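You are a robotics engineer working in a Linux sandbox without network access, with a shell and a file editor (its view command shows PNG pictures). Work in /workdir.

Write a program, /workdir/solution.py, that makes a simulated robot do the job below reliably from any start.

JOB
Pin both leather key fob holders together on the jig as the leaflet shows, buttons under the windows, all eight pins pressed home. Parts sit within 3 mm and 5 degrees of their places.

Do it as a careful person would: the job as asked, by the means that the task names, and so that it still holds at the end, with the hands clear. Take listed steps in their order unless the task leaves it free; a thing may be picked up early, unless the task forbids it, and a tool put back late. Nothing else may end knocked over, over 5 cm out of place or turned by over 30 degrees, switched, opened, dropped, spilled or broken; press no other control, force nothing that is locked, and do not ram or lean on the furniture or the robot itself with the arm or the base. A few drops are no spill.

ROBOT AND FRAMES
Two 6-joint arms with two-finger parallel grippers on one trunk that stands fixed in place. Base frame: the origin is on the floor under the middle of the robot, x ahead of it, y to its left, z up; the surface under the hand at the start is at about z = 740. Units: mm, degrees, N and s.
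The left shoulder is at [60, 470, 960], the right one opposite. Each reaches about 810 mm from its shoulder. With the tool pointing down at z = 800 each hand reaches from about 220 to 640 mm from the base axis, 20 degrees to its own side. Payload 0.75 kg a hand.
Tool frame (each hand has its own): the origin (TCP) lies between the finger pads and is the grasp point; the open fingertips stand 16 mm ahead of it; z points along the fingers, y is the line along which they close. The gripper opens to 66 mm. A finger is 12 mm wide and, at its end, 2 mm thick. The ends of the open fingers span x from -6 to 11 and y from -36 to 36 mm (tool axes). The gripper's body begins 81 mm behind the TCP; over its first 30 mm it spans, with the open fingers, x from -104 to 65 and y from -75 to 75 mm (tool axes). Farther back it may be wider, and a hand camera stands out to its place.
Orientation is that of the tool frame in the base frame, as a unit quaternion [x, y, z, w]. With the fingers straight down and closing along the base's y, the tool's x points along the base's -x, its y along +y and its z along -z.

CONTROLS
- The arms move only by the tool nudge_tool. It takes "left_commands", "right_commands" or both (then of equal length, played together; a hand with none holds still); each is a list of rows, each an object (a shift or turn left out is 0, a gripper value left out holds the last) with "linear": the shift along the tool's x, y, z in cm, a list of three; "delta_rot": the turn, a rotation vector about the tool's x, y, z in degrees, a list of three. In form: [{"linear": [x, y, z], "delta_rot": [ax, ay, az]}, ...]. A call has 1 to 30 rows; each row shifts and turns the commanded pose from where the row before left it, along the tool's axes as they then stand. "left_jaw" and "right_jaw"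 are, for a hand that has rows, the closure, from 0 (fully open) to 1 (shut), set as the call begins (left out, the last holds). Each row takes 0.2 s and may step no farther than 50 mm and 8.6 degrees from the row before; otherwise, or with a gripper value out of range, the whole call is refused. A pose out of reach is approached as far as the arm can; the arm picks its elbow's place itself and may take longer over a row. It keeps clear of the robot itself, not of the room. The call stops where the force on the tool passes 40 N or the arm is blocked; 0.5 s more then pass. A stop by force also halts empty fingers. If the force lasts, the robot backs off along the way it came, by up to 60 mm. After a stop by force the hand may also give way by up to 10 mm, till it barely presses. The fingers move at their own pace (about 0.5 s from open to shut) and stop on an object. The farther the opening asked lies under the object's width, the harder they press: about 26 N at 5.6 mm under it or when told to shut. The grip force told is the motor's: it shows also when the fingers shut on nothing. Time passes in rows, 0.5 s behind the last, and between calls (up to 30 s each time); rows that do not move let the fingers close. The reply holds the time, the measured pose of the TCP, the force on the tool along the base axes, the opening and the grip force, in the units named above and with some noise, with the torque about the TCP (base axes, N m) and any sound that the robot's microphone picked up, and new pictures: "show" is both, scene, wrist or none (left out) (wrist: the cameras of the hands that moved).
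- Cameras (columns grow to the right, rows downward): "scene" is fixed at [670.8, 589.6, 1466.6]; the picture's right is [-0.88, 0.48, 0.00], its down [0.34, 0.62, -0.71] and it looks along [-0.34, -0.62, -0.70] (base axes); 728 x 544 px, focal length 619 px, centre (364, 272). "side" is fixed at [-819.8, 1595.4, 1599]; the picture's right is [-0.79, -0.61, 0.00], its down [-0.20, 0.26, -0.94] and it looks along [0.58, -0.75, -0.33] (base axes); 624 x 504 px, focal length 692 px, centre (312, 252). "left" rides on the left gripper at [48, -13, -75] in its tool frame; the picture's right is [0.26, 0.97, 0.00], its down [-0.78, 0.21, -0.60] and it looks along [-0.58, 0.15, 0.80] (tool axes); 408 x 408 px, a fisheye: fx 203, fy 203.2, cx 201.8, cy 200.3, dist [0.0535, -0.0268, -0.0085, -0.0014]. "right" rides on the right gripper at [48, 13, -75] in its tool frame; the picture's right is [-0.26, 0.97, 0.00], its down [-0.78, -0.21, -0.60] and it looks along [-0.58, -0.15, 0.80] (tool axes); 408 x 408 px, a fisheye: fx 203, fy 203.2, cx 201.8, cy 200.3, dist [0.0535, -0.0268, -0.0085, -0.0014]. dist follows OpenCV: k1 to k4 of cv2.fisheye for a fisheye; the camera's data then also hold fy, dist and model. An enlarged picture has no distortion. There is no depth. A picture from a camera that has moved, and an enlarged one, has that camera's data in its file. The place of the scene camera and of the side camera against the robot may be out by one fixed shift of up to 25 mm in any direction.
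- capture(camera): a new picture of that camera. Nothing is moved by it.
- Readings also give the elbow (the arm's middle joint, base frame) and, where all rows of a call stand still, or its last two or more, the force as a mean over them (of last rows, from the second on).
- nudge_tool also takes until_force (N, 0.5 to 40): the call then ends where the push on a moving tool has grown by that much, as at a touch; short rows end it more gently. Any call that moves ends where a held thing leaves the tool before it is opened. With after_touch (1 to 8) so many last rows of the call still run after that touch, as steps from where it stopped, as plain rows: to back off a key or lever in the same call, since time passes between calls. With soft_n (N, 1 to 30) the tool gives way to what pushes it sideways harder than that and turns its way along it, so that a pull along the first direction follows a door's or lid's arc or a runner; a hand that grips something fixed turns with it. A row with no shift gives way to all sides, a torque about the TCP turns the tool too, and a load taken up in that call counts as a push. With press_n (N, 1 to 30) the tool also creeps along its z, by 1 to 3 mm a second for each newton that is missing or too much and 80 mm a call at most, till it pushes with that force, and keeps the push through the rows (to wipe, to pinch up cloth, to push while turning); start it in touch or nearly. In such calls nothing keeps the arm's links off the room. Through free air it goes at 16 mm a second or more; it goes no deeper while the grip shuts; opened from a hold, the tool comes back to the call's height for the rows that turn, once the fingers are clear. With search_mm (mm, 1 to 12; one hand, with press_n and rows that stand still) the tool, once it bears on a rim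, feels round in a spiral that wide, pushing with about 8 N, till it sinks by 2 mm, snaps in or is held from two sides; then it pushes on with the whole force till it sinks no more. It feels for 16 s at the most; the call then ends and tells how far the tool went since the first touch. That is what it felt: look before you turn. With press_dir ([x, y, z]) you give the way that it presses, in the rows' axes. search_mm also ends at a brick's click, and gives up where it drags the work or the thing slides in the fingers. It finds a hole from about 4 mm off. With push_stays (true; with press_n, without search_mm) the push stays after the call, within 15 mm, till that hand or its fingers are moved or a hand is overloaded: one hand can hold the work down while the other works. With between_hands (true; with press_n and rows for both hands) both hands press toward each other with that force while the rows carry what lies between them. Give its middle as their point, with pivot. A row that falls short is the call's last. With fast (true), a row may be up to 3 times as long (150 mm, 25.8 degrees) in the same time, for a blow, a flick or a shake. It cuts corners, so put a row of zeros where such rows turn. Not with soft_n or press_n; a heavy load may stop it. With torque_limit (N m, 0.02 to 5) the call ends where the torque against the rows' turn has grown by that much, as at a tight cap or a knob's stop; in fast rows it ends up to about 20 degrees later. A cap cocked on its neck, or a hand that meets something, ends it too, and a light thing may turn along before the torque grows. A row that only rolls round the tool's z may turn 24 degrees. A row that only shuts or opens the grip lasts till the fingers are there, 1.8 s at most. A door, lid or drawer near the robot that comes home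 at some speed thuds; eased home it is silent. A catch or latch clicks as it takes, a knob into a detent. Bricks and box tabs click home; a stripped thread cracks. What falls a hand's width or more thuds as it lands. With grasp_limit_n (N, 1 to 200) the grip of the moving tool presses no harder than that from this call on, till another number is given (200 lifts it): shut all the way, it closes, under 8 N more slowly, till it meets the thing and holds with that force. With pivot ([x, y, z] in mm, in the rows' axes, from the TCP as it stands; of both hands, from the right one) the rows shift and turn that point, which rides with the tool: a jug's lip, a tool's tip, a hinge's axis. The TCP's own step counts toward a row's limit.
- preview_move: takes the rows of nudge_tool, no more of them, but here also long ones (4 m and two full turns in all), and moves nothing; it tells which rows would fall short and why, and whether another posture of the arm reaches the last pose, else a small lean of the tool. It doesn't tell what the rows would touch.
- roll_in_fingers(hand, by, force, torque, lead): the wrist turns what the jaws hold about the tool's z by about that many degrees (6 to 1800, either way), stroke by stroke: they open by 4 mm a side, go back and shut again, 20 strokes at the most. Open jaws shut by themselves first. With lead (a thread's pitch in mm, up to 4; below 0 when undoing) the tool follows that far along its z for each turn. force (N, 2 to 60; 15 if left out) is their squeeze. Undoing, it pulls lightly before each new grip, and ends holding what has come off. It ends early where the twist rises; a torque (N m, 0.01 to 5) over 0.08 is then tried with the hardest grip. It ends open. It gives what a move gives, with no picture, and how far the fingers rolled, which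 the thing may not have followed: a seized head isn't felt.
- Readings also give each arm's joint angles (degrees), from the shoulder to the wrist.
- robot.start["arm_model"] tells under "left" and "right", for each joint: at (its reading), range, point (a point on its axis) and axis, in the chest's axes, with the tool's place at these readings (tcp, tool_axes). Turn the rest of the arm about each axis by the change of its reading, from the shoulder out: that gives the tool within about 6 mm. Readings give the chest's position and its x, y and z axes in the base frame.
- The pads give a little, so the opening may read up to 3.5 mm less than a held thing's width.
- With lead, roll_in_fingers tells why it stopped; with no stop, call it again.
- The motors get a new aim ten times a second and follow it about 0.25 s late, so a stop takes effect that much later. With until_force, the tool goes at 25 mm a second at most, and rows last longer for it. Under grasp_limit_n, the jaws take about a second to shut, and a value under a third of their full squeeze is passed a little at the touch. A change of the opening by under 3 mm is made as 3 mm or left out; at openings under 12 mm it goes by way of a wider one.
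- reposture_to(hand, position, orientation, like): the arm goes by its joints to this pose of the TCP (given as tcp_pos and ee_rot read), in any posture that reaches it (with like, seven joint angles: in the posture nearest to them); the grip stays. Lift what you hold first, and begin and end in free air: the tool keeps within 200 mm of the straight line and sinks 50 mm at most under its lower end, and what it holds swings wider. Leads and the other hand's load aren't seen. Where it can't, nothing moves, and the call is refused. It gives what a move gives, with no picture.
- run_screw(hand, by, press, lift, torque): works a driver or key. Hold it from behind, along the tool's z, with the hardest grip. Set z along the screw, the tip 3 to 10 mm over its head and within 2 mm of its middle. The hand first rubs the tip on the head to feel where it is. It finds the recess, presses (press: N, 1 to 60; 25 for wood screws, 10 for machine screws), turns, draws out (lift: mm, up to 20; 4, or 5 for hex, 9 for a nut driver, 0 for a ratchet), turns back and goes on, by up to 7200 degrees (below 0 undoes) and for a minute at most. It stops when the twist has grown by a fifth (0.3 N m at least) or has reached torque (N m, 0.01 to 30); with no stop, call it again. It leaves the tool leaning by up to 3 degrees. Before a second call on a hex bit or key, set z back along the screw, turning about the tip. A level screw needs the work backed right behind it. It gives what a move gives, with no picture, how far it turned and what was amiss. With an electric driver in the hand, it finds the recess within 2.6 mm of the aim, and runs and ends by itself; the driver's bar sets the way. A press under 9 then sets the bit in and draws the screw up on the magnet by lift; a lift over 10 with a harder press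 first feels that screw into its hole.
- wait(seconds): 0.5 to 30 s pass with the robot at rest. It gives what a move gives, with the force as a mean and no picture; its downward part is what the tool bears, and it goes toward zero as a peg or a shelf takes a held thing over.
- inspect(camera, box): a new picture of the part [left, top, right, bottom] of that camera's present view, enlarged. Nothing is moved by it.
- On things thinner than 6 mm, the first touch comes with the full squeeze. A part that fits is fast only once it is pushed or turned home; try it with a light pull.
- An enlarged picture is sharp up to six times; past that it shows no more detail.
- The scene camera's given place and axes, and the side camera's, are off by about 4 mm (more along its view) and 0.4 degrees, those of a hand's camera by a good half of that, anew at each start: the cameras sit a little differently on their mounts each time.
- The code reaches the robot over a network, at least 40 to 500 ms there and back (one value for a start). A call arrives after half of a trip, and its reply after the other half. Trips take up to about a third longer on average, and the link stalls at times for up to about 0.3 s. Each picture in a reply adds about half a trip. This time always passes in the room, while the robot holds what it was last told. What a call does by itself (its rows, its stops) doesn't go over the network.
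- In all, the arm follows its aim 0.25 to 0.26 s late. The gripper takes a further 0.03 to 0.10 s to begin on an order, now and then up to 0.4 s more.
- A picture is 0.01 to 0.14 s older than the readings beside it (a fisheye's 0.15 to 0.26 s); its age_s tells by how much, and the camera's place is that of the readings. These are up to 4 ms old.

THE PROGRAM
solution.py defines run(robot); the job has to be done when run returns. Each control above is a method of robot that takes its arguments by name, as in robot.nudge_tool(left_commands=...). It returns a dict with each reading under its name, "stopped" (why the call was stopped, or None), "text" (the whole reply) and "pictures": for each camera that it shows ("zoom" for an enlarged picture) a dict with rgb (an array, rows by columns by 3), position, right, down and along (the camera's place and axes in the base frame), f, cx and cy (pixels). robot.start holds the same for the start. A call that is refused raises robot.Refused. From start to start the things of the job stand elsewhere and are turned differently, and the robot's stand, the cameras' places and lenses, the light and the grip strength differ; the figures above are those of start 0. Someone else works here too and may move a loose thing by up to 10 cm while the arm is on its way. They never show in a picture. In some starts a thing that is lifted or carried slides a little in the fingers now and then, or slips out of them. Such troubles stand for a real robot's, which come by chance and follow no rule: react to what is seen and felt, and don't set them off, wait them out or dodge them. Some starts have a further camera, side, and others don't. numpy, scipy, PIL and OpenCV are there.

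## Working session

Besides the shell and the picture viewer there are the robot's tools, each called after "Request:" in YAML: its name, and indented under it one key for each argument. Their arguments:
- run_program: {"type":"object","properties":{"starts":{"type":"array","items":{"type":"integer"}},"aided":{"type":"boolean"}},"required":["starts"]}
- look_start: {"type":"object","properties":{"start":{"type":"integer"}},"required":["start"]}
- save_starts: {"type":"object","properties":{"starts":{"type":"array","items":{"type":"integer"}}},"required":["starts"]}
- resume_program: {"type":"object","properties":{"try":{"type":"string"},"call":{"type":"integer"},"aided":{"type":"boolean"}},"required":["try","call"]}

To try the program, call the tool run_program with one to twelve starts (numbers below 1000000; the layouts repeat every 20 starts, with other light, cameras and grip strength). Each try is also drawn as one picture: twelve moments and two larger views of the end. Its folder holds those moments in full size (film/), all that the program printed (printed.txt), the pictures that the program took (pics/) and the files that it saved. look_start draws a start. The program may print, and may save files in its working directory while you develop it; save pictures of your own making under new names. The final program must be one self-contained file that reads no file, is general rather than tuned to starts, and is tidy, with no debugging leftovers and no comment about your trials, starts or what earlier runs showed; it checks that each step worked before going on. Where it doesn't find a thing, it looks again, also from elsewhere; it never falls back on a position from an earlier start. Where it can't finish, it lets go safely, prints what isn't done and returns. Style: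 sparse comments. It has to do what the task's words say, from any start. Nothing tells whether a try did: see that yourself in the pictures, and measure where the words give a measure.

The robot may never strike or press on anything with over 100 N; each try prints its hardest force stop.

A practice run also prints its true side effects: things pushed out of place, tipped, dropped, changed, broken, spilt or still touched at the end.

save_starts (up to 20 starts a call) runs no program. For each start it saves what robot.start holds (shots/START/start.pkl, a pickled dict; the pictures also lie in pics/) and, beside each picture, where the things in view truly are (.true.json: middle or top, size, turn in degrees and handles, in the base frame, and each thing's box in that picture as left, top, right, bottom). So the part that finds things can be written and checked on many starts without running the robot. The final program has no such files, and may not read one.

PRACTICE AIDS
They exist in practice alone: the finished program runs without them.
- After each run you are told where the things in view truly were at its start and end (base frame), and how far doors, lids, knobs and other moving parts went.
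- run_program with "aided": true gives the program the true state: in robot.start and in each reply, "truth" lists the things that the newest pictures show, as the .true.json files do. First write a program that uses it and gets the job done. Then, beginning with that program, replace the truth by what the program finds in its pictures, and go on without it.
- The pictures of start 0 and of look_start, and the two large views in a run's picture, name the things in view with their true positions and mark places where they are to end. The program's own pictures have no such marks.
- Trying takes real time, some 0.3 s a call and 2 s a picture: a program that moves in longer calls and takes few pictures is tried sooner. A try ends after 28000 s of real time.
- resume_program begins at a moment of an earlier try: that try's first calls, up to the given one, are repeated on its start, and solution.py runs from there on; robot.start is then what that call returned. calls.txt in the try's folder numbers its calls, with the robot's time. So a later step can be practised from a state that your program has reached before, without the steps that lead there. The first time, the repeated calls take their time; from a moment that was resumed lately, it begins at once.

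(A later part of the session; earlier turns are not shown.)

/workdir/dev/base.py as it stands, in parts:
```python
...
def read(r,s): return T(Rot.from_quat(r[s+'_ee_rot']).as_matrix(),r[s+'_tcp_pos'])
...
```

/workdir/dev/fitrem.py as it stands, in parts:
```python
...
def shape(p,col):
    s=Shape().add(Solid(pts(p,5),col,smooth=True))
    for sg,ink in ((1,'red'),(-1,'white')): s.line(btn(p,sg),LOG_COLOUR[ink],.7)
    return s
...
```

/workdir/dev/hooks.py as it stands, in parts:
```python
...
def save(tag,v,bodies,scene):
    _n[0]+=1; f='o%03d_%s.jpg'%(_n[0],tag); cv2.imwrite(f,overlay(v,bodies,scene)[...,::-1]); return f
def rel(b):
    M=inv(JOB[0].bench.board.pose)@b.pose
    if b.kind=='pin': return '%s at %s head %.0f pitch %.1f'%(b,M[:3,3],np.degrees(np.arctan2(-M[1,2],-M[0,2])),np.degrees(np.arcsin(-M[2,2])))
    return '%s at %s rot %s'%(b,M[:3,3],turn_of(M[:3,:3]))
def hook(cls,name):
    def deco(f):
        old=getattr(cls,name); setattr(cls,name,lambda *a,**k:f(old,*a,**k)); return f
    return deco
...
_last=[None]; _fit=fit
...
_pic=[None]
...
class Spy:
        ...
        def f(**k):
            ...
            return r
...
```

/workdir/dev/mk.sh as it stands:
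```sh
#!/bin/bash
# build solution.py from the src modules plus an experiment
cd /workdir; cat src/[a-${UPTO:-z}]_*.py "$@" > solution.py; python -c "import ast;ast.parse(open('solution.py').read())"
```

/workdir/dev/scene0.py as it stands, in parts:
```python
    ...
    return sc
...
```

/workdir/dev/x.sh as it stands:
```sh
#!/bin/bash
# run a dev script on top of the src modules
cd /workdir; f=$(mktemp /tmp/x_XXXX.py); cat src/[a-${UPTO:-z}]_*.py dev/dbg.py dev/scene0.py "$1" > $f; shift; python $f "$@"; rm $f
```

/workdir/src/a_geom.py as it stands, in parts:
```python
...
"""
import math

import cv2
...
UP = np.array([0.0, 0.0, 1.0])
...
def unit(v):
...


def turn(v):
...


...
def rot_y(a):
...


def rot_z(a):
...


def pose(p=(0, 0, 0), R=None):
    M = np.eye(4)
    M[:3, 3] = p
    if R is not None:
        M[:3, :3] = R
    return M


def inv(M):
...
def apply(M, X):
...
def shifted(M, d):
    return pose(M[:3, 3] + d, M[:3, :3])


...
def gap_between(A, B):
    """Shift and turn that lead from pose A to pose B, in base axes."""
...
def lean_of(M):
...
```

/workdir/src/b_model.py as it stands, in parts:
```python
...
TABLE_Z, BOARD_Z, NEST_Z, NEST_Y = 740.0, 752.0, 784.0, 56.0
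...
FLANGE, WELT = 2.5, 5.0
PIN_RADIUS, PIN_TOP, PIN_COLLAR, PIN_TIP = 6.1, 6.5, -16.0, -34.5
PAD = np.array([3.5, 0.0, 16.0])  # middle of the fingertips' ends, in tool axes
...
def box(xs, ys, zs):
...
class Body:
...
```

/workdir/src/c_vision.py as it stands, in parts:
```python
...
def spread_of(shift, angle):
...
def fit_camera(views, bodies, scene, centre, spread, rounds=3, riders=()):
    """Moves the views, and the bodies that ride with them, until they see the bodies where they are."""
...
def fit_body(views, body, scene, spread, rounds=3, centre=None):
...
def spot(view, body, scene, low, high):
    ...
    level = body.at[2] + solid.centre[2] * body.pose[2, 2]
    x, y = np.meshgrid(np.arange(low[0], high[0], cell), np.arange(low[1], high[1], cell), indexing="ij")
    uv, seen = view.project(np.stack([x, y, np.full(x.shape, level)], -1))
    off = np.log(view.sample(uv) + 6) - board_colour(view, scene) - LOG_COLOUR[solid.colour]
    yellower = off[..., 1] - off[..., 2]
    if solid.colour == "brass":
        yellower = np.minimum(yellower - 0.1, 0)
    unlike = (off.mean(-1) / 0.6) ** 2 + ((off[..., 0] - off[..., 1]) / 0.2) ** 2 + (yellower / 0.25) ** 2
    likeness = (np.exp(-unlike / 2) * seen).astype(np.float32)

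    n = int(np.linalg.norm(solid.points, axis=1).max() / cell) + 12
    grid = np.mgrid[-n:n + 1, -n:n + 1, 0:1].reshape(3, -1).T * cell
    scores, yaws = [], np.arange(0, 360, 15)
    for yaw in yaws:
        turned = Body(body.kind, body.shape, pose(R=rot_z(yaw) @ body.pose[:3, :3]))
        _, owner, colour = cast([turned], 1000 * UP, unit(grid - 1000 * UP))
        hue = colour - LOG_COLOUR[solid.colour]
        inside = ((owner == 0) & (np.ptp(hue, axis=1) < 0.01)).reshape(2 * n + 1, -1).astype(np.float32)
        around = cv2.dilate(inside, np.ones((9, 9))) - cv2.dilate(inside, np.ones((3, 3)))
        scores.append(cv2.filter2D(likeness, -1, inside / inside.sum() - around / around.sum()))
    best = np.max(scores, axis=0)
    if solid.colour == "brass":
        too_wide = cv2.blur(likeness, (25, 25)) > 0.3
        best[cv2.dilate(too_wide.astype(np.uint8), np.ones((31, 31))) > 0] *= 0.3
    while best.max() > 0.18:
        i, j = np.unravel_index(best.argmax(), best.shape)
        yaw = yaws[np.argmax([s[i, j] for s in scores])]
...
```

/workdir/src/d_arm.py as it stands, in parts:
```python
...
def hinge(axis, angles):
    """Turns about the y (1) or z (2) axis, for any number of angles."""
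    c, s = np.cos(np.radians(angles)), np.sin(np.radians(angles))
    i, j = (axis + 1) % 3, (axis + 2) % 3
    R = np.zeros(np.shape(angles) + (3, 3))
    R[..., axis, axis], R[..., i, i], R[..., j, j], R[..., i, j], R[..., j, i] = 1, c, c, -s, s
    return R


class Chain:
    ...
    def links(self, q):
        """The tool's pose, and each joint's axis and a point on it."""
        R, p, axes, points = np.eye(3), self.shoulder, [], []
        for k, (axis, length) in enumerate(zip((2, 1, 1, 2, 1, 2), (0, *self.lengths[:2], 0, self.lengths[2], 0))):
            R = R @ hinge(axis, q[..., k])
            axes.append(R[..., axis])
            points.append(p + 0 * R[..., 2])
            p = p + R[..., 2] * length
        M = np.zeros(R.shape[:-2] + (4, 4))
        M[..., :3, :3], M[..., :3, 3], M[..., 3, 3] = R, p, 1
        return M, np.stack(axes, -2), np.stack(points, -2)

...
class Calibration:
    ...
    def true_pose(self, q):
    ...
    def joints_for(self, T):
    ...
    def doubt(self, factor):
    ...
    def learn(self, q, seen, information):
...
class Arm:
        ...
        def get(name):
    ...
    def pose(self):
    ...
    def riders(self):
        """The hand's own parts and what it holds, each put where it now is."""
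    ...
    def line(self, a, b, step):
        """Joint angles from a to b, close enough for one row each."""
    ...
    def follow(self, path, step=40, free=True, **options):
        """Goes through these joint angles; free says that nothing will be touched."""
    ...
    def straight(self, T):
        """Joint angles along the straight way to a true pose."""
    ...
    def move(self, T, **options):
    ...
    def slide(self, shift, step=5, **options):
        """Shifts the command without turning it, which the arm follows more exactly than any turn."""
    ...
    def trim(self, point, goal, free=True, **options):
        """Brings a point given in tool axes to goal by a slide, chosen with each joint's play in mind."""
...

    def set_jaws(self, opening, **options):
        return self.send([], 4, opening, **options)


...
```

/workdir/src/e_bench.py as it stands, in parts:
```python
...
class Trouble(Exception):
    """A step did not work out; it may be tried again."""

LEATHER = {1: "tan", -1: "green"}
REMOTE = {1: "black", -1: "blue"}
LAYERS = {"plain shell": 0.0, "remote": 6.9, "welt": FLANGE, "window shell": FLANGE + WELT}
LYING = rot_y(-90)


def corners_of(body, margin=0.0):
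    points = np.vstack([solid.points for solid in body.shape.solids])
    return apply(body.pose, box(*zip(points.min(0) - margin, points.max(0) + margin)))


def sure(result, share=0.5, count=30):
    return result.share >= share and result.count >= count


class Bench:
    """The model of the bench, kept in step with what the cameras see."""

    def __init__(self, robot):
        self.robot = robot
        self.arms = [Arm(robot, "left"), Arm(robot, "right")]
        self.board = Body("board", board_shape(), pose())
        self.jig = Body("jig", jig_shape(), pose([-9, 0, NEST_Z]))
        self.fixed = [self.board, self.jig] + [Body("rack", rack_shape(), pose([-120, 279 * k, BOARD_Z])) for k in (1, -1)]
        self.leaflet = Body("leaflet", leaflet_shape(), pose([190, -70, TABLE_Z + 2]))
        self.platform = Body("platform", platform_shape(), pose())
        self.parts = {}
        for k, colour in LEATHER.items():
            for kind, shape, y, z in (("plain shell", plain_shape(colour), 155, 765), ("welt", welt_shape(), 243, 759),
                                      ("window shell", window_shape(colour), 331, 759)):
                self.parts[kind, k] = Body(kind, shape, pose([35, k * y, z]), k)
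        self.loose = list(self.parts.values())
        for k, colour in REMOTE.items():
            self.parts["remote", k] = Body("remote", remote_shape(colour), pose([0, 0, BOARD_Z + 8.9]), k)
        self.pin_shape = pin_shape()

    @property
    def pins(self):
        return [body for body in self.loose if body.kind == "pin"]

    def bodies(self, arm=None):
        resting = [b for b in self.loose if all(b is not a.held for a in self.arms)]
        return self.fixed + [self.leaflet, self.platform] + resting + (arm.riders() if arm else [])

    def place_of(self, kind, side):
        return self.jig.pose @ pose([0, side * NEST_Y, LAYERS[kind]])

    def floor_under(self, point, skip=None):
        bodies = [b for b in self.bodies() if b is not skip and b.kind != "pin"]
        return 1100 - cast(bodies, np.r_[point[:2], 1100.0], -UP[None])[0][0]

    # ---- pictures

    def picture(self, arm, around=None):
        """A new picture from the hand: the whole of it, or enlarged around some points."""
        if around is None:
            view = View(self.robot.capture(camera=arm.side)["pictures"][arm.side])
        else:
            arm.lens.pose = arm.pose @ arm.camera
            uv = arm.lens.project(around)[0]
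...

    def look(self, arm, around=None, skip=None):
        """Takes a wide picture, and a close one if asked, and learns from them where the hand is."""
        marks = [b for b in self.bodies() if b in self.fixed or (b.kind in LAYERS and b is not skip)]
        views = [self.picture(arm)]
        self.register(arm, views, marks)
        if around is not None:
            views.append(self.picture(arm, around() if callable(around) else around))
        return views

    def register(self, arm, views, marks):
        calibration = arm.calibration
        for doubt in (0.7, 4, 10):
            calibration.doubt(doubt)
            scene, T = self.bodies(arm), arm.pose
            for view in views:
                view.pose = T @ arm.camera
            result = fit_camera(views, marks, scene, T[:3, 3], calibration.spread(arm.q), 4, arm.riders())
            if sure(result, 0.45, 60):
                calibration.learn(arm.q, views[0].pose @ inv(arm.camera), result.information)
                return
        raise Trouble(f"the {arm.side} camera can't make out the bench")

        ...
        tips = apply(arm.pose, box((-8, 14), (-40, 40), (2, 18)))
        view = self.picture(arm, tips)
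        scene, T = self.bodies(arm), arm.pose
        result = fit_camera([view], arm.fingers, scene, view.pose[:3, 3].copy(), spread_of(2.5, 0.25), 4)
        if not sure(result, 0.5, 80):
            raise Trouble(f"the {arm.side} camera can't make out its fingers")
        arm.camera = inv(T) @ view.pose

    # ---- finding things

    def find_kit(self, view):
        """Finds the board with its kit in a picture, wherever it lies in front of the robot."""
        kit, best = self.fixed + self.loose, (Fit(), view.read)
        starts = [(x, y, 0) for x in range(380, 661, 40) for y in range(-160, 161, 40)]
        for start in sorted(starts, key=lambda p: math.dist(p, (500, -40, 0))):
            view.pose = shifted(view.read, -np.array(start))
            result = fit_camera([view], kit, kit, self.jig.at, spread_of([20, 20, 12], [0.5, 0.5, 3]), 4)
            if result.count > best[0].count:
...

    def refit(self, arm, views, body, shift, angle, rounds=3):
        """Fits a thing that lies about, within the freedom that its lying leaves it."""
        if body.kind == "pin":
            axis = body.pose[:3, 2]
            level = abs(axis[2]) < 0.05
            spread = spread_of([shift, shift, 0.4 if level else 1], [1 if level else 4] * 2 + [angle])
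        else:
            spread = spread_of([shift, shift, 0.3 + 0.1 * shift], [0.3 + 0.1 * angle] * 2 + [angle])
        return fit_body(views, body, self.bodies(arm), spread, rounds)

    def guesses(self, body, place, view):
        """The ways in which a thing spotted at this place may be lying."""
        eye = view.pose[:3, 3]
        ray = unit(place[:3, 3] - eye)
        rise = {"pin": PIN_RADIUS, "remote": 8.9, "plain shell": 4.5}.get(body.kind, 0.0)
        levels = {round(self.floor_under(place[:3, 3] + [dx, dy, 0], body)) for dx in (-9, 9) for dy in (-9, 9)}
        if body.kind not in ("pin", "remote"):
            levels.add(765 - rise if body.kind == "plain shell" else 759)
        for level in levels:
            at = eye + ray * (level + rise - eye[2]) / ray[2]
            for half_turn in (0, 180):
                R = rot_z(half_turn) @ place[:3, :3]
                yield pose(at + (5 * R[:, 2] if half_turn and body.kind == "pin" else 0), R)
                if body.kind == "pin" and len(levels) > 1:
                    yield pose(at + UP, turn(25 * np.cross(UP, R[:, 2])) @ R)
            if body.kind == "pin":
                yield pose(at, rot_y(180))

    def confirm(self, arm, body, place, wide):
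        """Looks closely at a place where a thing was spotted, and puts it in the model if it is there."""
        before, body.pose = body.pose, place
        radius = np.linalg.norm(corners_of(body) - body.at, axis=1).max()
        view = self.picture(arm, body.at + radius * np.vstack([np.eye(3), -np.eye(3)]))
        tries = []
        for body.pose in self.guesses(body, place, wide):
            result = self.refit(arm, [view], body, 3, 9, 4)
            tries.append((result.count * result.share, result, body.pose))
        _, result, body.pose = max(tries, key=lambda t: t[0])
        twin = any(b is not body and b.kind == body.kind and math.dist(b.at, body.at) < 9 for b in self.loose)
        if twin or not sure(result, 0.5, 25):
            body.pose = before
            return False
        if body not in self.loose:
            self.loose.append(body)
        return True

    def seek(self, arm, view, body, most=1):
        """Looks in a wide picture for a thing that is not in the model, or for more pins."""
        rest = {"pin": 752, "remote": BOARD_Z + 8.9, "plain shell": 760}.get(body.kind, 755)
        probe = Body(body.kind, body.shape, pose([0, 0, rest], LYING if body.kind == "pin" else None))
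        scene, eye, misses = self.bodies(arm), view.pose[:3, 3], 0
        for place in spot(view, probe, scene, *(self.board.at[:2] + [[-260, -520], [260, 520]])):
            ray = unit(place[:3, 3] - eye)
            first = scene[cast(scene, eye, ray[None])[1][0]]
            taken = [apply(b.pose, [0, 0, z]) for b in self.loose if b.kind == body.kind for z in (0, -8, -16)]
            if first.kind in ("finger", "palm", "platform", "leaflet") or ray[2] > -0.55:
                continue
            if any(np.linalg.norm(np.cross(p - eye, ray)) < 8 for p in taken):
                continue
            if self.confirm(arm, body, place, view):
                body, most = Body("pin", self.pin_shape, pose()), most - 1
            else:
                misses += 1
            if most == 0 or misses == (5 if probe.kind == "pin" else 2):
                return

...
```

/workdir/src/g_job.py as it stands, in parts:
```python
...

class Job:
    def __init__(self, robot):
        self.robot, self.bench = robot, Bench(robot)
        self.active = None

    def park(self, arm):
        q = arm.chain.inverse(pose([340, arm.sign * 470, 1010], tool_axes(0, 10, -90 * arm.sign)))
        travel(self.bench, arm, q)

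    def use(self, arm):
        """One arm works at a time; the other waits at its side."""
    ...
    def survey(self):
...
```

```bash
cd /workdir && python - <<'E'
p='src/c_vision.py'; s=open(p).read()
s=s.replace('''    likeness = (np.exp(-unlike / 2) * seen).astype(np.float32)

''','''    likeness = (np.exp(-unlike / 2) * seen).astype(np.float32)
    for known in scene:
        if known.kind == "pin" or known.kind in LAYERS:
            cover = np.zeros(x.shape, np.uint8)
            for part in known.shape.solids:
                rays = apply(known.pose, part.points) - view.pose[:3, 3]
                on_level = view.pose[:2, 3] + rays[:, :2] * (level - view.pose[2, 3]) / np.minimum(rays[:, 2:], -1)
                cv2.fillConvexPoly(cover, cv2.convexHull(((on_level - low)[:, ::-1] / cell).astype(np.int32)), 1)
            likeness[cv2.dilate(cover, np.ones((5, 5))) > 0] *= 0 if known.kind == body.kind else 0.6

''')
open(p,'w').write(s)

p='src/b_model.py'; s=open(p).read()
s=s.replace('''PIN_RADIUS, PIN_TOP''','''LAYERS = {"plain shell": 0.0, "remote": 6.9, "welt": FLANGE, "window shell": FLANGE + WELT}
LEATHER = {1: "tan", -1: "green"}
REMOTE = {1: "black", -1: "blue"}
PIN_RADIUS, PIN_TOP''',1)
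s+='''

def corners_of(body, margin=0.0):
    points = np.vstack([solid.points for solid in body.shape.solids])
    return apply(body.pose, box(*zip(points.min(0) - margin, points.max(0) + margin)))


def surface_of(solids, step=1.5):
    points = []
    for solid in solids:
        for corner in solid.points[ConvexHull(solid.points).simplices]:
            n = int(np.ptp(corner, axis=0).max() / step) + 1
            a, b = np.triu_indices(n + 1)
            points.append(np.column_stack([a, b - a, n - b]) / n @ corner)
    return np.vstack(points)


# ---------------------------------------------------------------- keeping clear

MARGINS = np.array([1, 2, 3, 5, 8, 12, 18, 26])


@functools.lru_cache(None)
def rind_of(shape):
    points = surface_of(shape.solids)
    return points[np.unique(np.floor(points / 2.5), axis=0, return_index=True)[1]]


@functools.lru_cache(None)
def skin_of(shape):
    """Points over a part of the hand, closer together near the fingertips, each with its margin's number."""
    points = surface_of(shape.solids)
    level = np.searchsorted(MARGINS, np.minimum(0.4 + 0.06 * np.linalg.norm(points - PAD, axis=1), 8))
    cells = np.column_stack([np.floor(points / (1.2 + 1.3 * MARGINS[level])[:, None]), level])
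    order = np.argsort(-np.linalg.norm(points - points.mean(0), axis=1))
    keep = order[np.unique(cells[order], axis=0, return_index=True)[1]]
    return points[keep], level[keep]


class Terrain:
    """The height of whatever stands at each place, as it is and grown by a range of margins."""
    CORNER, SIZE = np.array([0, -700]), (900, 1400)

    def __init__(self, bodies):
        self.height = np.full(self.SIZE, TABLE_Z, np.float32)
        hulls = [apply(b.pose, points) for b in bodies for points in b.shape.bulk or [s.points for s in b.shape.solids]]
        for hull in sorted(hulls, key=lambda h: h[:, 2].max()):
            edge = cv2.convexHull(np.rint((hull[:, :2] - self.CORNER)[:, ::-1]).astype(np.int32))
            cv2.fillConvexPoly(self.height, edge, float(hull[:, 2].max()))

    @functools.cached_property
    def grown(self):
        maps = [self.height]
        for step in np.diff(MARGINS, prepend=0):
            maps.append(cv2.dilate(maps[-1], cv2.getStructuringElement(cv2.MORPH_ELLIPSE, (2 * step + 1,) * 2)))
        return np.array(maps[1:])

    def under(self, points, level=None):
        cell = np.clip(np.rint(points[..., :2] - self.CORNER).astype(int), 0, np.array(self.SIZE) - 1)
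        i, j = cell[..., 0], cell[..., 1]
        return self.height[i, j] if level is None else self.grown[level, i, j]

    def lowered(self, shape, place):
        """The pose moved up or down till the shape rests on something."""
        points = apply(place, rind_of(shape))
        return shifted(place, (self.under(points) - points[:, 2]).max() * UP)

    def clearance(self, arm, T, opening, wider=0, load=()):
        """How far the hand at each pose may sink before it comes within its margins of something."""
        parts = [skin_of(body.shape) for body in arm.fingers + [arm.palm]]
        parts.append((np.reshape(load, (-1, 3)), np.full(len(load), 2)))
        points, level = (np.concatenate(a) for a in zip(*parts))
        spread = np.repeat([f.side / 2 for f in arm.fingers] + [0, 0], [len(part[0]) for part in parts])
        opening, gaps = np.broadcast_to(opening, len(T)), [np.zeros(0)]
        for k in range(0, len(T), 200):
            M = T[k:k + 200]
            X = points @ np.swapaxes(M[:, :3, :3], 1, 2) + M[:, None, :3, 3]
            X += np.outer(opening[k:k + 200], spread)[..., None] * M[:, None, :3, 1]
            gaps.append((X[..., 2] - self.under(X, np.minimum(level + wider, 7)) - 0.6 * MARGINS[level]).min(1))
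        return np.concatenate(gaps)
'''
open(p,'w').write(s)
p='src/a_geom.py'; s=open(p).read()
s=s.replace("import math\n","import functools\nimport math\n")
s=s.replace('''def pose(p=(0, 0, 0), R=None):
    M = np.eye(4)
    M[:3, 3] = p
    if R is not None:
        M[:3, :3] = R
    return M
''','''def pose(p=(0, 0, 0), R=np.eye(3)):
    M = np.zeros(np.broadcast_shapes(np.shape(p)[:-1], np.shape(R)[:-2]) + (4, 4))
    M[..., :3, :3], M[..., :3, 3], M[..., 3, 3] = R, p, 1
    return M
''').replace('''    return pose(M[:3, 3] + d, M[:3, :3])''','''    return pose(M[..., :3, 3] + d, M[..., :3, :3])''')
open(p,'w').write(s)
p='src/d_arm.py'; s=open(p).read()
s=s.replace('''        M = np.zeros(R.shape[:-2] + (4, 4))
        M[..., :3, :3], M[..., :3, 3], M[..., 3, 3] = R, p, 1
        return M, np.stack''','''        return pose(p, R), np.stack''').replace("Turns about the y (1) or z (2) axis","Turns about the x (0), y (1) or z (2) axis")
open(p,'w').write(s)

p='src/e_bench.py'; s=open(p).read()
a=s.index('LEATHER = {'); b=s.index('def sure(')
s=s[:a]+'LYING = rot_y(-90)\n\n\n'+s[b:]
a=s.index('    def floor_under('); b=s.index('    # ---- pictures')
s=s[:a]+'''    def terrain(self, without=None):
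        return Terrain([b for b in self.bodies() if b is not without])

'''+s[b:]
a=s.index('    def look('); b=s.index('    def register(')
s=s[:a]+'''    def look(self, arm, around=None, skip=None):
        """Takes a wide picture, and a close one if asked, and learns from them where the hand is."""
        marks = [b for b in self.bodies() if b in self.fixed or (b.kind in LAYERS and b is not skip)]
        views = [self.picture(arm)]
        self.register(arm, views, marks)
        if around is not None:
            views.append(self.picture(arm, around() if callable(around) else around))
        return views

    def sharpen(self, arm, views, marks):
        """Learns from a close picture just where the hand is against these marks."""
        calibration, scene, T = arm.calibration, self.bodies(arm), arm.pose
        calibration.doubt(0.3)
        result = fit_camera(views[1:], marks, scene, T[:3, 3], calibration.spread(arm.q), 3, arm.riders())
        if sure(result, 0.45, 30):
            calibration.learn(arm.q, views[1].pose @ inv(arm.camera), result.information)
        for view in views:
            view.pose = arm.pose @ arm.camera

'''+s[b:]
a=s.index('    def refit('); b=s.index('    def confirm(')
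s=s[:a]+'''    def refit(self, arm, views, body, shift, angle, rounds=3):
        """Fits a thing that lies about, within the freedom that its lying leaves it."""
        level = abs(lean_of(body.pose) - 90 * (body.kind == "pin")) < 2
        tilt = (1 if body.kind == "pin" else 0.3 + 0.1 * angle) if level else 0.7 * angle
        spread = spread_of([shift, shift, 0.3 + (0.05 if level else 0.4) * shift], [tilt, tilt, angle])
        return fit_body(views, body, self.bodies(arm), spread, rounds)

    def guesses(self, body, place, view):
        """The ways in which a thing spotted at this place may be lying."""
        terrain, eye, rind = self.terrain(body), view.pose[:3, 3], rind_of(body.shape)
        ray, turns = unit(place[:3, 3] - eye), [place[:3, :3], rot_z(180) @ place[:3, :3]]
        near = apply(place, np.vstack([rind, rind * [-1, -1, -1]]) * 1.2)
        floor = terrain.under(near)
        if np.ptp(floor) > 3:
            uphill = np.r_[(floor - floor.mean()) @ near[:, :2], 0]
            for R, angle in [(R, angle) for R in turns for angle in (14, 30)]:
                turns.append(turn(angle * unit(np.cross(-R[:, 2] if body.kind == "pin" else uphill, UP))) @ R)
        poses = []
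        for R in turns + [rot_y(180)] * (body.kind == "pin"):
            for dx, dy in ((0, 0), (-6, -6), (-6, 6), (6, -6), (6, 6)):
                at = place[:3, 3]
                for _ in range(2):
                    z = terrain.lowered(body.shape, pose(at + [dx, dy, 0], R))[2, 3]
                    at = eye + ray * (z - eye[2]) / ray[2]
                if all(M[1] is not R or abs(M[0][2] - z) > 4 for M in poses):
                    poses.append((at, R))
        return [pose(at, R) for at, R in poses]

'''+s[b:]
s=s.replace('''            taken = [apply(b.pose, [0, 0, z]) for b in self.loose if b.kind == body.kind for z in (0, -8, -16)]
''','').replace('''            if any(np.linalg.norm(np.cross(p - eye, ray)) < 8 for p in taken):
''','''            if any(np.linalg.norm(np.cross(b.at - eye, ray)) < 8 for b in self.loose if b.kind == body.kind):
''').replace('LYING if body.kind == "pin" else None','LYING if body.kind == "pin" else np.eye(3)')
open(p,'w').write(s)
E
cat > src/f_plan.py <<'E'


# ---------------------------------------------------------------- choosing grasps

# For each way to pinch a part: the fingers' turn on it, the width, the height of their lowest corner, a cost.
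PINCHES = {"plain shell": [(0, 58, -2.0, 0)], "welt": [(0, 58, 0.6, 0)], "window shell": [(0, 41.5, 3.7, 0)],
           "remote": [(0, 35, -3.0, 0), (90, 58, -3.0, 3)]}
HOVER = 14


def grid(*ranges):
    return [a.ravel().astype(float) for a in np.meshgrid(*ranges, indexing="ij")]


class Grasps:
    """Poses of the tool in a thing's own axes, each with the width pinched, the opening and a cost."""

    def __init__(self, tools, width, opening, cost):
        self.tools = tools
        self.width, self.opening, self.cost = (a + np.zeros(len(tools)) for a in (width, opening, cost))

    def __len__(self):
        return len(self.tools)

    def __getitem__(self, i):
        return Grasps(self.tools[i], self.width[i], self.opening[i], self.cost[i])


def part_grasps(kind):
    reach = {"remote": 6, "window shell": 12}.get(kind, 24)
    way, tilt, roll, along, sway, wide = grid(range(len(PINCHES[kind])), range(-55, 56, 5), (0, 180), (-1, -0.5, 0, 0.5, 1),
                                              (-30, -15, 0, 15, 30) if kind == "remote" else [0], (1, 0))
    yaw, width, low, cost = np.array(PINCHES[kind])[way.astype(int)].T
    across = hinge(2, yaw) @ hinge(0, sway)
    R = across @ hinge(1, 180 - tilt) @ hinge(2, roll)
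    a = np.radians(tilt)
    tip = np.column_stack([along * reach - 4 * (kind == "welt") + 2 * np.sin(a), 0 * a, low + 5 * np.abs(np.sin(a))])
    view = np.abs(tilt + np.where(roll > 0, -25, 25))
    cost = cost + view / 25 + np.abs(along) * 1.5 + np.abs(sway) / 4 + 2 * (1 - wide)
    return Grasps(pose(np.einsum("nij,nj->ni", across, tip) - R @ PAD, R), width,
                  np.minimum(width + np.where(wide, 14, 5), 66), cost)


def pin_grasps(spins):
    """The fingers point along the needle, or off it by bend, from all round."""
    spin, bend, roll, skew, place, wide = grid(spins, (35, 45, 52, 60, 68, 76, 90, 105, 120, 135, 180), (0, 180),
                                               (-30, -15, 0, 15, 30), range(3), (1, 0))
    z, width, depth, cost = np.array([(0, 12.2, 3.2, 0), (-11, 6, 2.2, 9), (-22, 2.2, 1.5, 12)])[place.astype(int)].T
    R = hinge(2, spin) @ hinge(1, 180 - bend) @ hinge(0, skew) @ hinge(2, roll)
    centre = PAD - np.outer(depth, UP)
    cost = cost + np.abs(bend - 58) / 15 + np.abs(skew) / 3 + 2 * (1 - wide)
    return Grasps(pose(np.outer(z, UP) - np.einsum("nij,nj->ni", R, centre), R), width, width + np.where(wide, 11, 4), cost)


def strain(arm, T):
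    """A cost for tool poses that rises near the arm's limits; also the hover above must be in reach."""
    room = np.minimum(*(arm.chain.room(arm.calibration.joints_for(shifted(T, h * UP))) for h in (0, 40)))
    return np.where(room > 5, (np.maximum(24 - room, 0) / 8) ** 2, np.inf)


def crowding(terrain, arm, T, opening):
    clear = terrain.clearance(arm, T, opening)
    return np.where(clear > -0.2, 1.0 * (terrain.clearance(arm, T, opening, 2) < clear - 2), np.inf)


def rate(arm, terrain, places, grasps, extra=0.0, most=1):
    """The cheapest ways to have the hand at one of these places with one of these grasps.

    Returns their costs, and the numbers of their places and grasps.
    """
    T = (places[:, None] @ grasps.tools).reshape(-1, 4, 4)
    cost = (grasps.cost + np.zeros((len(places), 1)) + extra).ravel()
    cost[T[:, 2, 2] > -0.15] = np.inf
    order = np.argsort(cost)[:np.isfinite(cost).sum()]
    done = np.zeros(0, int)
    for k in range(0, len(order), 400):
        i = order[k:k + 400]
        if len(done) >= most and cost[i[0]] > cost[done[most - 1]]:
            break
        cost[i] += strain(arm, T[i])
        i = i[np.isfinite(cost[i])]
        cost[i] += crowding(terrain, arm, T[i], grasps.opening[i % len(grasps)])
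        done = np.r_[done, i[np.isfinite(cost[i])]]
        done = done[np.argsort(cost[done])]
    return (cost[done[:most]], *np.divmod(done[:most], len(grasps)))


def travel(bench, arm, q, **options):
    """Goes to these joint angles, lifting the arm at its shoulder wherever the way is not clear."""
    load = apply(inv(arm.pose) @ arm.riders()[-1].pose, rind_of(arm.held.shape)) if arm.held else ()
    steps = np.array([arm.q] + arm.line(arm.q, q, 20))
    ends = arm.calibration.true_pose(steps)
    reach = np.linalg.norm(ends[:, :2, 3] - arm.chain.shoulder[:2], axis=1)
    clear = bench.terrain().clearance(arm, ends, 66 if not arm.held else arm.gap, 3, load)
    lift = np.degrees(np.maximum(20 - clear, 0) / reach)
    lift = np.maximum.reduce([lift, np.r_[lift[1:], 0], np.r_[0, lift[:-1]]])
    steps[:, 1] -= lift
    path = list(steps[int(lift[0] == 0):]) + [q] * bool(lift[-1])
    if arm.follow(path, **options):
        raise Trouble(f"the {arm.side} arm was stopped on its way")
E
grep -n "R is not None\|, None)" src/*.py; cat > dev/state.py <<'E'
class FakeRobot:
    def __init__(s,n): s.start=pickle.load(open(f'/workdir/shots/{n%20}/start.pkl','rb'))
def load_bench(d):
    n=int(d.split('start')[-1]); b=Bench(FakeRobot(n)); st=pickle.load(open(d+'/state.pkl','rb'))
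    for x in b.fixed: x.pose=st['board']@x.pose
    b.leaflet.pose=st['leaflet']; b.loose=[]
    for k,s,M in st['loose']:
        x=Body('pin',b.pin_shape,M) if k=='pin' else b.parts[k,s]; x.pose=M; b.loose.append(x)
    for a,(x,P,c) in zip(b.arms,st['cal']): a.calibration.x,a.calibration.P,a.camera=x,P,c
    b.platform.pose=pose(np.mean([a.calibration.x[18:21] for a in b.arms],axis=0))
    return b
def describe(T):
    z=T[:3,2]; return 'head %4.0f tilt %3.0f camz %.1f'%(np.degrees(np.arctan2(z[1],z[0])),np.degrees(np.arccos(-z[2])),T[2,0])
E
sed -i 's#dev/scene0.py "\$1"#dev/scene0.py dev/state.py "$1"#' dev/x.sh
cat > /tmp/t.py <<'E'
for d in sorted(glob.glob('runs/012_*')):
    b=load_bench(d); print(d,b.board.at); t0=time.time()
    for kind in LAYERS:
        G=part_grasps(kind)
        for side in (1,-1):
            body=b.parts[kind,side]
            if body not in b.loose: continue
            goal=b.place_of(kind,side); ter=b.terrain(); old=body.pose; body.pose=goal; ter2=b.terrain(); body.pose=old; out=[]
            for arm in b.arms:
                c,_,g=rate(arm,ter,body.pose[None],G,most=300)
                if len(c)==0: out.append('unreachable'); continue
                H=G[g]; H.cost=c
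                c2,_,g2=rate(arm,ter2,goal[None],H)
                out.append('pick only' if len(c2)==0 else '%.1f %s'%(c2[0],describe(goal@H.tools[g2[0]])))
            if side==1 or kind=='remote' or 'head' not in out[1]: print('  ',str(body),out)
            body.pose=goal
    print(time.time()-t0)
E
UPTO=f dev/x.sh /tmp/t.py 2>&1 | cut -c1-130 | grep -A10 -E 'start(0|13|7) '
```

```text
runs/012_start0 [482.29 -42.65   0.  ]
   tan plain shell ['2.9 head    0 tilt  30 camz 0.5', 'unreachable']
   black remote ['unreachable', '9.6 head    0 tilt  40 camz 0.6']
   blue remote ['unreachable', '0.0 head    0 tilt  25 camz 0.4']
   brown welt ['2.7 head    0 tilt  30 camz 0.5', 'unreachable']
   tan window shell ['1.2 head    0 tilt  25 camz 0.4', 'unreachable']
1.6609079837799072
runs/012_start1 [474.16 -40.84   0.  ]
   tan plain shell ['2.4 head    0 tilt  25 camz 0.4', 'unreachable']
   black remote ['2.6 head    0 tilt  15 camz 0.3', 'pick only']
   blue remote ['unreachable', '1.4 head    0 tilt  15 camz 0.3']
--
runs/012_start13 [567.66 -20.24   0.  ]
   tan plain shell ['7.4 head    0 tilt  40 camz 0.6', 'unreachable']
   black remote ['pick only', 'pick only']
   blue remote ['pick only', '1.9 head    0 tilt  25 camz 0.4']
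   brown welt ['6.7 head    0 tilt  40 camz 0.6', 'unreachable']
   tan window shell ['6.8 head    0 tilt  55 camz -0.8', 'unreachable']
1.6646249294281006
runs/012_start15 [458.38 -75.7    0.  ]
   tan plain shell ['5.1 head    0 tilt  40 camz 0.6', 'unreachable']
   black remote ['6.9 head    0 tilt  25 camz 0.4', 'pick only']
   blue remote ['unreachable', '4.0 head -180 tilt  15 camz -0.3']
--
runs/012_start7 [519.73 -69.26   0.  ]
   tan plain shell ['9.4 head    0 tilt  45 camz 0.7', 'unreachable']
   black remote ['13.1 head  -90 tilt  40 camz 0.6', '10.4 head   90 tilt  40 camz -0.6']
   blue remote ['unreachable', '0.4 head    0 tilt  15 camz 0.3']
   brown welt ['8.3 head    0 tilt  40 camz 0.6', 'unreachable']
   tan window shell ['8.4 head    0 tilt  40 camz 0.6', 'unreachable']
1.4644641876220703
```

```bash
cd /workdir && python - <<'E'
p='src/d_arm.py'; s=open(p).read()
s=s.replace('''    def set_jaws(''','''    def home_in(self, point, goal, gate, tolerance):
        """Comes down to gate mm over goal by steps, each of which takes out some of the sideways error."""
        for _ in range(12):
            miss = apply(self.pose, point) - goal
            aside, spare = math.hypot(*miss[:2]), miss[2] - gate
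            if aside < tolerance and spare < 2:
                return None
            if aside < tolerance:
                stopped = self.slide(-spare * UP)
            elif spare < 1.5:
                stopped = self.move(shifted(self.pose, 16 * UP - miss * [1, 1, 0]))
            else:
                stopped = self.trim(point, goal + (gate + max(0.6 * spare - 1.5, 0)) * UP)
            if stopped:
                return stopped
        return None

    def set_jaws(''')
open(p,'w').write(s)
p='src/e_bench.py'; s=open(p).read()
s=s.replace('''    # ---- finding things
''','''    def measure_hold(self, arm, views):
        """Finds how the held thing sits in the fingers. Returns how far it has moved in them."""
        body, before = arm.held, arm.hold
        for shift, angle in ((1.5, 3), (5, 12)):
            arm.hold = before
            scene, T = self.bodies(arm), arm.pose
            spread = np.kron(np.eye(2), T[:3, :3]) @ spread_of([shift, 0.5, shift], [0.5 * angle, angle, 0.5 * angle])
            if sure(fit_body(views, body, scene, spread, 4, apply(T, PAD)), 0.55, 25):
                arm.hold = inv(T) @ body.pose
                return
        raise Trouble(f"the {body} can't be made out in the fingers")

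    # ---- finding things
''')
open(p,'w').write(s)
p='src/g_job.py'; s=open(p).read()
s+='''
    # ---- picking up and putting down

    def steer(self, arm, see, point, gate, tolerance, angle):
        """Brings the hand to gate mm over the pose that see() finds for it in new pictures."""
        for _ in range(6):
            T = see()
            goal = apply(T, point)
            miss, askew = apply(arm.pose, point) - goal, np.linalg.norm(gap_between(arm.pose, T)[3:]) > angle
            if not askew and math.hypot(*miss[:2]) < 1.3 * tolerance and miss[2] < gate + 3:
                return goal
            stopped = askew and arm.follow(arm.straight(shifted(T, (gate + 20) * UP)) + [
                arm.calibration.joints_for(shifted(T, (gate + 11) * UP))])
            if stopped or arm.home_in(point, goal, gate, tolerance):
                raise Trouble(f"the {arm.side} hand met something")
        raise Trouble(f"the {arm.side} hand could not be lined up")

    def sink(self, arm, point, goal):
        """Straight down to the height of goal; returns how far above it the hand stays."""
        for _ in range(2):
            left = (apply(arm.pose, point) - goal)[2]
            if left < 0.4 or arm.slide(-left * UP, 3):
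                break
        return (apply(arm.pose, point) - goal)[2]

    def rise(self, arm, height=25, **options):
        start = arm.pose
        arm.follow([arm.calibration.joints_for(shifted(start, h * UP)) for h in np.linspace(0, height, 4)[1:]],
                   free=False, **options)

    def pick(self, arm, body, grasp):
        bench, tool, opening = self.bench, grasp.tools[0], grasp.opening[0]
        self.use(arm)
        gate = np.clip(1 - bench.terrain().clearance(arm, (body.pose @ tool)[None], opening, 4)[0], 5, 22)
        travel(bench, arm, arm.calibration.joints_for(shifted(body.pose @ tool, (gate + HOVER) * UP)), opening=opening)

        def see():
            views, before = bench.look(arm, lambda: corners_of(body, 4), body), body.pose
            if not sure(bench.refit(arm, views, body, 3, 4, 4), 0.5, 30):
                bench.loose.remove(body)
                raise Trouble(f"the {body} is no longer where it was")
            if body.kind == "pin":
                body.pose = spun_like(body.pose, before)
            return body.pose @ tool

        goal = self.steer(arm, see, PAD, gate, min(0.3 * (opening - grasp.width[0]), 1.2), 1.5)
        self.sink(arm, PAD, goal)
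        arm.set_jaws(0)
        if abs(arm.gap + 1.5 - grasp.width[0]) > 3:
            arm.set_jaws(opening)
            raise Trouble(f"the fingers missed the {body}")
        arm.held, arm.hold = body, inv(arm.pose) @ body.pose
        arm.hold[1, 3] = (inv(tool))[1, 3]
        self.rise(arm)

    def put(self, arm, place, gate, drop, opening, tolerance=0.35):
        bench, body = self.bench, arm.held
        travel(bench, arm, arm.calibration.joints_for(shifted(place @ inv(arm.hold), (gate + HOVER) * UP)))

        def see():
            views = bench.look(arm, lambda: np.vstack([corners_of(arm.riders()[-1], 4), corners_of(body, 4) - body.at + place[:3, 3]]))
            bench.measure_hold(arm, views)
            bench.sharpen(arm, views, [b for b in bench.bodies() if b.kind != "pin"])
            bench.measure_hold(arm, views)
            return place @ inv(arm.hold)

        point = arm.hold[:3, 3]
        goal = self.steer(arm, see, point, gate, tolerance, 0.5)
        self.sink(arm, point, goal + drop * UP)
        arm.set_jaws(opening)
        arm.held, body.pose = None, place
        self.rise(arm)
        views = bench.look(arm, corners_of(body, 6), body)
        bench.sharpen(arm, views, self.bench.fixed)
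        return fit_body(views, body, bench.bodies(arm), spread_of(1.5, 2), 4)
'''
s=s.replace('''class Job:''','''def spun_like(place, other):
    """A pin's pose, spun about its own axis to be as near as can be to another."""
    x = place[:3, :3].T @ other[:3, 0]
    return place @ pose(R=rot_z(math.degrees(math.atan2(x[1], x[0]))))


class Job:''')
open(p,'w').write(s)

p='dev/hooks.py'; s=open(p).read()
s+='''
@hook(Bench,'measure_hold')
def _(old,self,arm,views):
    h=arm.hold
    try: old(self,arm,views)
    finally: P('  hold moved',gap_between(h,arm.hold),'%.2f/%d'%(_last[0].share,_last[0].count),'gap',arm.gap,save('hold',views[-1],[arm.held]+self.fixed,self.bodies(arm)))
@hook(Bench,'sharpen')
def _(old,self,arm,views,marks):
    T=arm.pose; old(self,arm,views,marks); P('  sharp',gap_between(T,arm.pose),'%.2f/%d'%(_last[0].share,_last[0].count))
@hook(Bench,'refit')
def _(old,self,arm,views,body,*a):
    M=body.pose; r=old(self,arm,views,body,*a)
    if len(views)>1: P('  refit',gap_between(M,body.pose),'%.2f/%d'%(r.share,r.count),save('refit',views[-1],[body]+arm.fingers,self.bodies(arm)))
    return r
@hook(Arm,'home_in')
def _(old,self,point,goal,gate,tol):
    m=apply(self.pose,point)-goal; n=_calls[0]; r=old(self,point,goal,gate,tol); P('  home_in',m,'->',apply(self.pose,point)-goal,_calls[0]-n,'calls'); return r
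@hook(Job,'sink')
def _(old,self,arm,point,goal):
    m=apply(arm.pose,point)-goal; f=arm.force; r=old(self,arm,point,goal); P('  sink',m,'->',apply(arm.pose,point)-goal,'dF',arm.force-f); return r
@hook(Arm,'set_jaws')
def _(old,self,o,**k):
    r=old(self,o,**k); P('  jaws',o,self.gap,self.reply[self.side+'_gripper_force']); return r
def describe(T):
    z=T[:3,2]; return 'head %.0f tilt %.0f camz %.1f'%(np.degrees(np.arctan2(z[1],z[0])),np.degrees(np.arccos(-z[2])),T[2,0])
@hook(Job,'pick')
def _(old,self,arm,body,grasp):
    P('PICK',arm.side,rel(body),describe(body.pose@grasp.tools[0]),'width',grasp.width,grasp.opening,'cost',grasp.cost); return old(self,arm,body,grasp)
'''
open(p,'w').write(s)
E
cat > dev/e_flat.py <<'E'
def run(robot):
    job=JOB[0]=Job(Spy(robot)); t=time.process_time(); b=job.bench
    try:
        job.survey()
        for kind in LAYERS:
            G=part_grasps(kind)
            for side in (1,-1):
                body=b.parts[kind,side]
                goal=b.place_of(kind,side); ter=b.terrain(); old=body.pose; body.pose=goal; ter2=b.terrain(); body.pose=old; out=[]
                for arm in b.arms:
                    c,_,g=rate(arm,ter,body.pose[None],G,most=300)
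                    if len(c)==0: continue
                    H=G[g]; H.cost=c
                    c2,_,g2=rate(arm,ter2,goal[None],H)
                    if len(c2): out.append((c2[0],arm,H[g2]))
                _,arm,H=min(out,key=lambda o:o[0])
                job.pick(arm,body,H)
                P('PUT')
                gate,drop={'plain shell':(6,2.3),'remote':(6,0.3),'welt':(12,0.3),'window shell':(8,0.3)}[kind]
                r=job.put(arm,goal,gate,drop,H.opening[0])
                P('RESULT',body,gap_between(goal,body.pose),'%.2f/%d'%(r.share,r.count),save('result',_pic[0],[body,b.jig],b.bodies(arm)))
        job.park(job.active)
    except Exception: P(traceback.format_exc())
    P('cpu',time.process_time()-t)
E
dev/mk.sh dev/hooks.py dev/e_flat.py
```

```text
(no output)
```

Request:
run_program:
  starts: [0]
  aided: true

```text
start 0: the program ran to its end; ended at 193 s after 161 calls; force stops 0; side effects: fob cup beige is still touched; fob cup beige does not stay where it was left; picture: runs/013_start0/film.png
truly, at the start (base frame, mm): plain shell middle [505.0, 120.0, 763.0], turned 0.0 degrees; car remote middle [557.0, -73.0, 761.0], turned 94.0 degrees; ring welt middle [489.0, 208.0, 761.0], turned 0.0 degrees; window shell middle [505.0, 296.0, 765.0], turned 0.0 degrees; plain shell middle [505.0, -190.0, 763.0], turned 0.0 degrees; car remote middle [363.0, -210.0, 761.0], turned -68.0 degrees; ring welt middle [489.0, -278.0, 761.0], turned 0.0 degrees; window shell middle [505.0, -366.0, 765.0], turned 0.0 degrees; stitching pin middle [293.0, -10.0, 746.0], turned 180.0 degrees; stitching pin middle [301.0, 251.0, 751.0], turned -159.0 degrees; stitching pin middle [580.0, 147.0, 758.0], turned 2.0 degrees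; stitching pin middle [297.0, 12.0, 746.0], turned -163.0 degrees; stitching pin middle [541.0, 2.0, 758.0], turned 38.0 degrees; stitching pin middle [369.0, -86.0, 758.0], turned -91.0 degrees; stitching pin middle [605.0, -350.0, 746.0], turned 79.0 degrees; stitching pin middle [287.0, -338.0, 746.0], turned 180.0 degrees
truly, at the end (base frame, mm): plain shell middle [461.0, 19.0, 797.0], turned 1.0 degrees; car remote middle [557.0, -73.0, 761.0], turned 94.0 degrees; ring welt middle [489.0, 208.0, 761.0], turned 0.0 degrees; window shell middle [505.0, 296.0, 765.0], turned 0.0 degrees; plain shell middle [505.0, -190.0, 763.0], turned 0.0 degrees; car remote middle [363.0, -210.0, 761.0], turned -68.0 degrees; ring welt middle [489.0, -278.0, 761.0], turned 0.0 degrees; window shell middle [505.0, -366.0, 765.0], turned 0.0 degrees; stitching pin middle [293.0, -10.0, 746.0], turned 180.0 degrees; stitching pin middle [300.0, 251.0, 751.0], turned -156.0 degrees; stitching pin middle [580.0, 147.0, 758.0], turned 2.0 degrees; stitching pin middle [297.0, 12.0, 746.0], turned -163.0 degrees; stitching pin middle [541.0, 2.0, 758.0], turned 38.0 degrees; stitching pin middle [605.0, -350.0, 746.0], turned 79.0 degrees; stitching pin middle [287.0, -338.0, 746.0], turned 180.0 degrees; pinning jig middle [455.0, -35.0, 768.0], turned -90.0 degrees
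```

```bash
cd /workdir && sed -n '/PICK/,$p' runs/013_start0/dbg.txt | cut -c1-150 | head -70
```

```text
[39 64] PICK left tan plain shell at [ 35. 155. 765.] rot [0. 0. 0.] head 0 tilt 30 camz 0.5 width [58.] [66.] cost [1.2]
[44 82]   reg left [-0.35  0.26  1.08 -0.14  0.11  0.15] 0.78/332 o025_reg.jpg
[45 82]   refit [ 0.21 -0.    0.25  0.16  0.2   0.08] 0.91/560 o026_refit.jpg
[46 83]   home_in [-2.26 -1.68 13.07] -> [-0.63 -0.71  6.3 ] 1 calls
[47 83]   reg left [ 0.07  0.14 -0.49  0.04  0.03 -0.09] 0.81/323 o027_reg.jpg
[48 83]   refit [-0.02  0.06 -0.31  0.16  0.01 -0.12] 0.91/512 o028_refit.jpg
[52 88]   home_in [-1.34 -2.55  5.95] -> [-0.33 -0.87  6.77] 4 calls
[53 88]   reg left [ 0.38  0.26  0.06  0.   -0.03  0.06] 0.77/307 o029_reg.jpg
[54 88]   refit [ 0.34  0.19  0.17  0.1  -0.19  0.07] 0.90/518 o030_refit.jpg
[57 92]   home_in [-0.76 -2.85  6.63] -> [ 1.13 -0.01  6.36] 3 calls
[58 92]   reg left [-0.39  0.04  0.16  0.07  0.01 -0.03] 0.76/301 o031_reg.jpg
[59 92]   refit [-0.26 -0.15 -0.11  0.08  0.05 -0.04] 0.92/529 o032_refit.jpg
[62 96]   home_in [ 0.23 -1.98  5.98] -> [-0.14  0.26  4.34] 3 calls
[63 96]   reg left [ 0.1  -0.29  0.35 -0.07 -0.01  0.03] 0.71/283 o033_reg.jpg
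[64 96]   refit [ 0.22 -0.15  0.35 -0.18 -0.03 -0.06] 0.92/524 o034_refit.jpg
[66 99]   home_in [-0.47  1.06 14.58] -> [-0.39  0.97  6.5 ] 1 calls
[67 99]   reg left [ 0.28 -0.09  0.96 -0.06 -0.03 -0.02] 0.80/320 o035_reg.jpg
[68 99]   refit [ 0.04 -0.28  0.68 -0.13 -0.18 -0.03] 0.85/492 o036_refit.jpg
[69 101]   sink [-0.92 -1.17  5.83] -> [-0.2   1.76  0.22] dF [-0.5 -0.4 -0.5]
[70 102]   jaws 0 57.0 26.4
[71 104] PUT
[73 106]   reg left [-0.22  0.32 -0.    0.07  0.07  0.04] 0.83/397 o037_reg.jpg
[74 106]   hold moved [ 1.3   0.07  0.12 -0.07 -0.36  0.08] 0.65/379 gap 57.0 o038_hold.jpg
[74 106]   sharp [-0.05  0.14 -0.38  0.04  0.03  0.11] 0.76/178
[74 106]   hold moved [ 0.02  0.01  0.    0.01 -0.05 -0.  ] 0.66/379 gap 57.0 o039_hold.jpg
[86 120]   home_in [-0.13 -1.97 19.35] -> [-0.99  0.26  6.59] 12 calls
[87 120]   reg left [-0.21  0.07 -0.37  0.05  0.07  0.06] 0.80/370 o040_reg.jpg
[88 120]   hold moved [-0.08 -0.02  0.02  0.17  0.26  0.06] 0.80/460 gap 57.0 o041_hold.jpg
[88 120]   sharp [ 0.14  0.03 -0.09 -0.   -0.01  0.05] 0.65/153
[88 120]   hold moved [-0.    0.02 -0.01  0.04  0.    0.02] 0.80/461 gap 57.0 o042_hold.jpg
[101 135]   home_in [-2.53  2.67 14.35] -> [-0.39 -0.82 22.74] 12 calls
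[102 135]   reg left [ 0.04  0.55 -2.19  0.16  0.07 -0.06] 0.81/406 o043_reg.jpg
[103 135]   hold moved [ 0.02  0.04  0.06 -0.06 -0.49 -0.13] 0.66/378 gap 57.0 o044_hold.jpg
[103 135]   sharp [-0.2  -0.18  1.1  -0.09 -0.03  0.1 ] 0.63/188
[103 135]   hold moved [ 0.05 -0.02 -0.03 -0.11 -0.12  0.01] 0.65/376 gap 57.0 o045_hold.jpg
[116 149]   home_in [-1.49  3.95 11.75] -> [-0.16 -0.23  7.74] 12 calls
[117 149]   reg left [ 0.02 -0.42  1.67 -0.09 -0.04  0.05] 0.78/367 o046_reg.jpg
[118 149]   hold moved [0.03 0.09 0.01 0.02 0.06 0.01] 0.72/416 gap 57.0 o047_hold.jpg
[118 149]   sharp [-0.13  0.12 -0.81  0.04  0.06  0.06] 0.70/165
[118 149]   hold moved [-0.03 -0.14 -0.07  0.03  0.04  0.08] 0.76/438 gap 57.0 o048_hold.jpg
[131 163]   home_in [-2.16  4.85 13.69] -> [-0.36  0.53 10.96] 12 calls
[132 163]   reg left [-0.11  0.42 -0.11  0.09  0.06  0.05] 0.78/371 o049_reg.jpg
[133 163]   hold moved [ 0.    0.03  0.03 -0.14  0.03 -0.06] 0.71/406 gap 57.0 o050_hold.jpg
[133 163]   sharp [-0.02  0.   -0.2   0.01 -0.01  0.04] 0.70/158
[133 163]   hold moved [-0.   -0.03  0.   -0.03  0.    0.  ] 0.71/408 gap 57.0 o051_hold.jpg
[146 178]   home_in [-2.39  2.84  9.16] -> [-0.31 -1.07 23.82] 12 calls
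[147 178]   reg left [-0.54  0.23 -1.62  0.3   0.07 -0.31] 0.81/409 o052_reg.jpg
[148 178]   hold moved [-0.03  0.02  0.04  0.07 -0.36 -0.06] 0.67/383 gap 57.0 o053_hold.jpg
[148 178]   sharp [ 0.4   0.1   0.75 -0.09 -0.03  0.18] 0.63/192
[148 178]   hold moved [ 0.03 -0.   -0.02 -0.04 -0.04  0.01] 0.66/378 gap 57.0 o054_hold.jpg
[161 193]   home_in [-2.51  3.67 10.21] -> [ 0.34 -0.1  14.72] 12 calls
[161 193] Traceback (most recent call last):
  File "solution.py", line 1529, in run
    r=job.put(arm,goal,gate,drop,H.opening[0])
  File "solution.py", line 1419, in put
    goal = self.steer(arm, see, point, gate, tolerance, 0.5)
  File "solution.py", line 1367, in steer
    raise Trouble(f"the {arm.side} hand could not be lined up")
<run_path>.Trouble: the left hand could not be lined up

[161 193] cpu 10.98
```

```bash
cd /workdir && cat >> dev/hooks.py <<'E'
_jl=open('joints.txt','w')
@hook(Arm,'send')
def _(old,self,way,*a,**k):
    c,q,T=self.command,self.q,self.pose; r=old(self,way,*a,**k)
    print(_calls[0],self.side[0],len(way),'dc',self.command-c,'dq',self.q-q,'lag',self.q-self.command,'q',self.q.round(),'sag',self.sag,'play',self.play,file=_jl,flush=True); return r
E
dev/mk.sh dev/hooks.py dev/e_flat.py
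```

```text
(no output)
```

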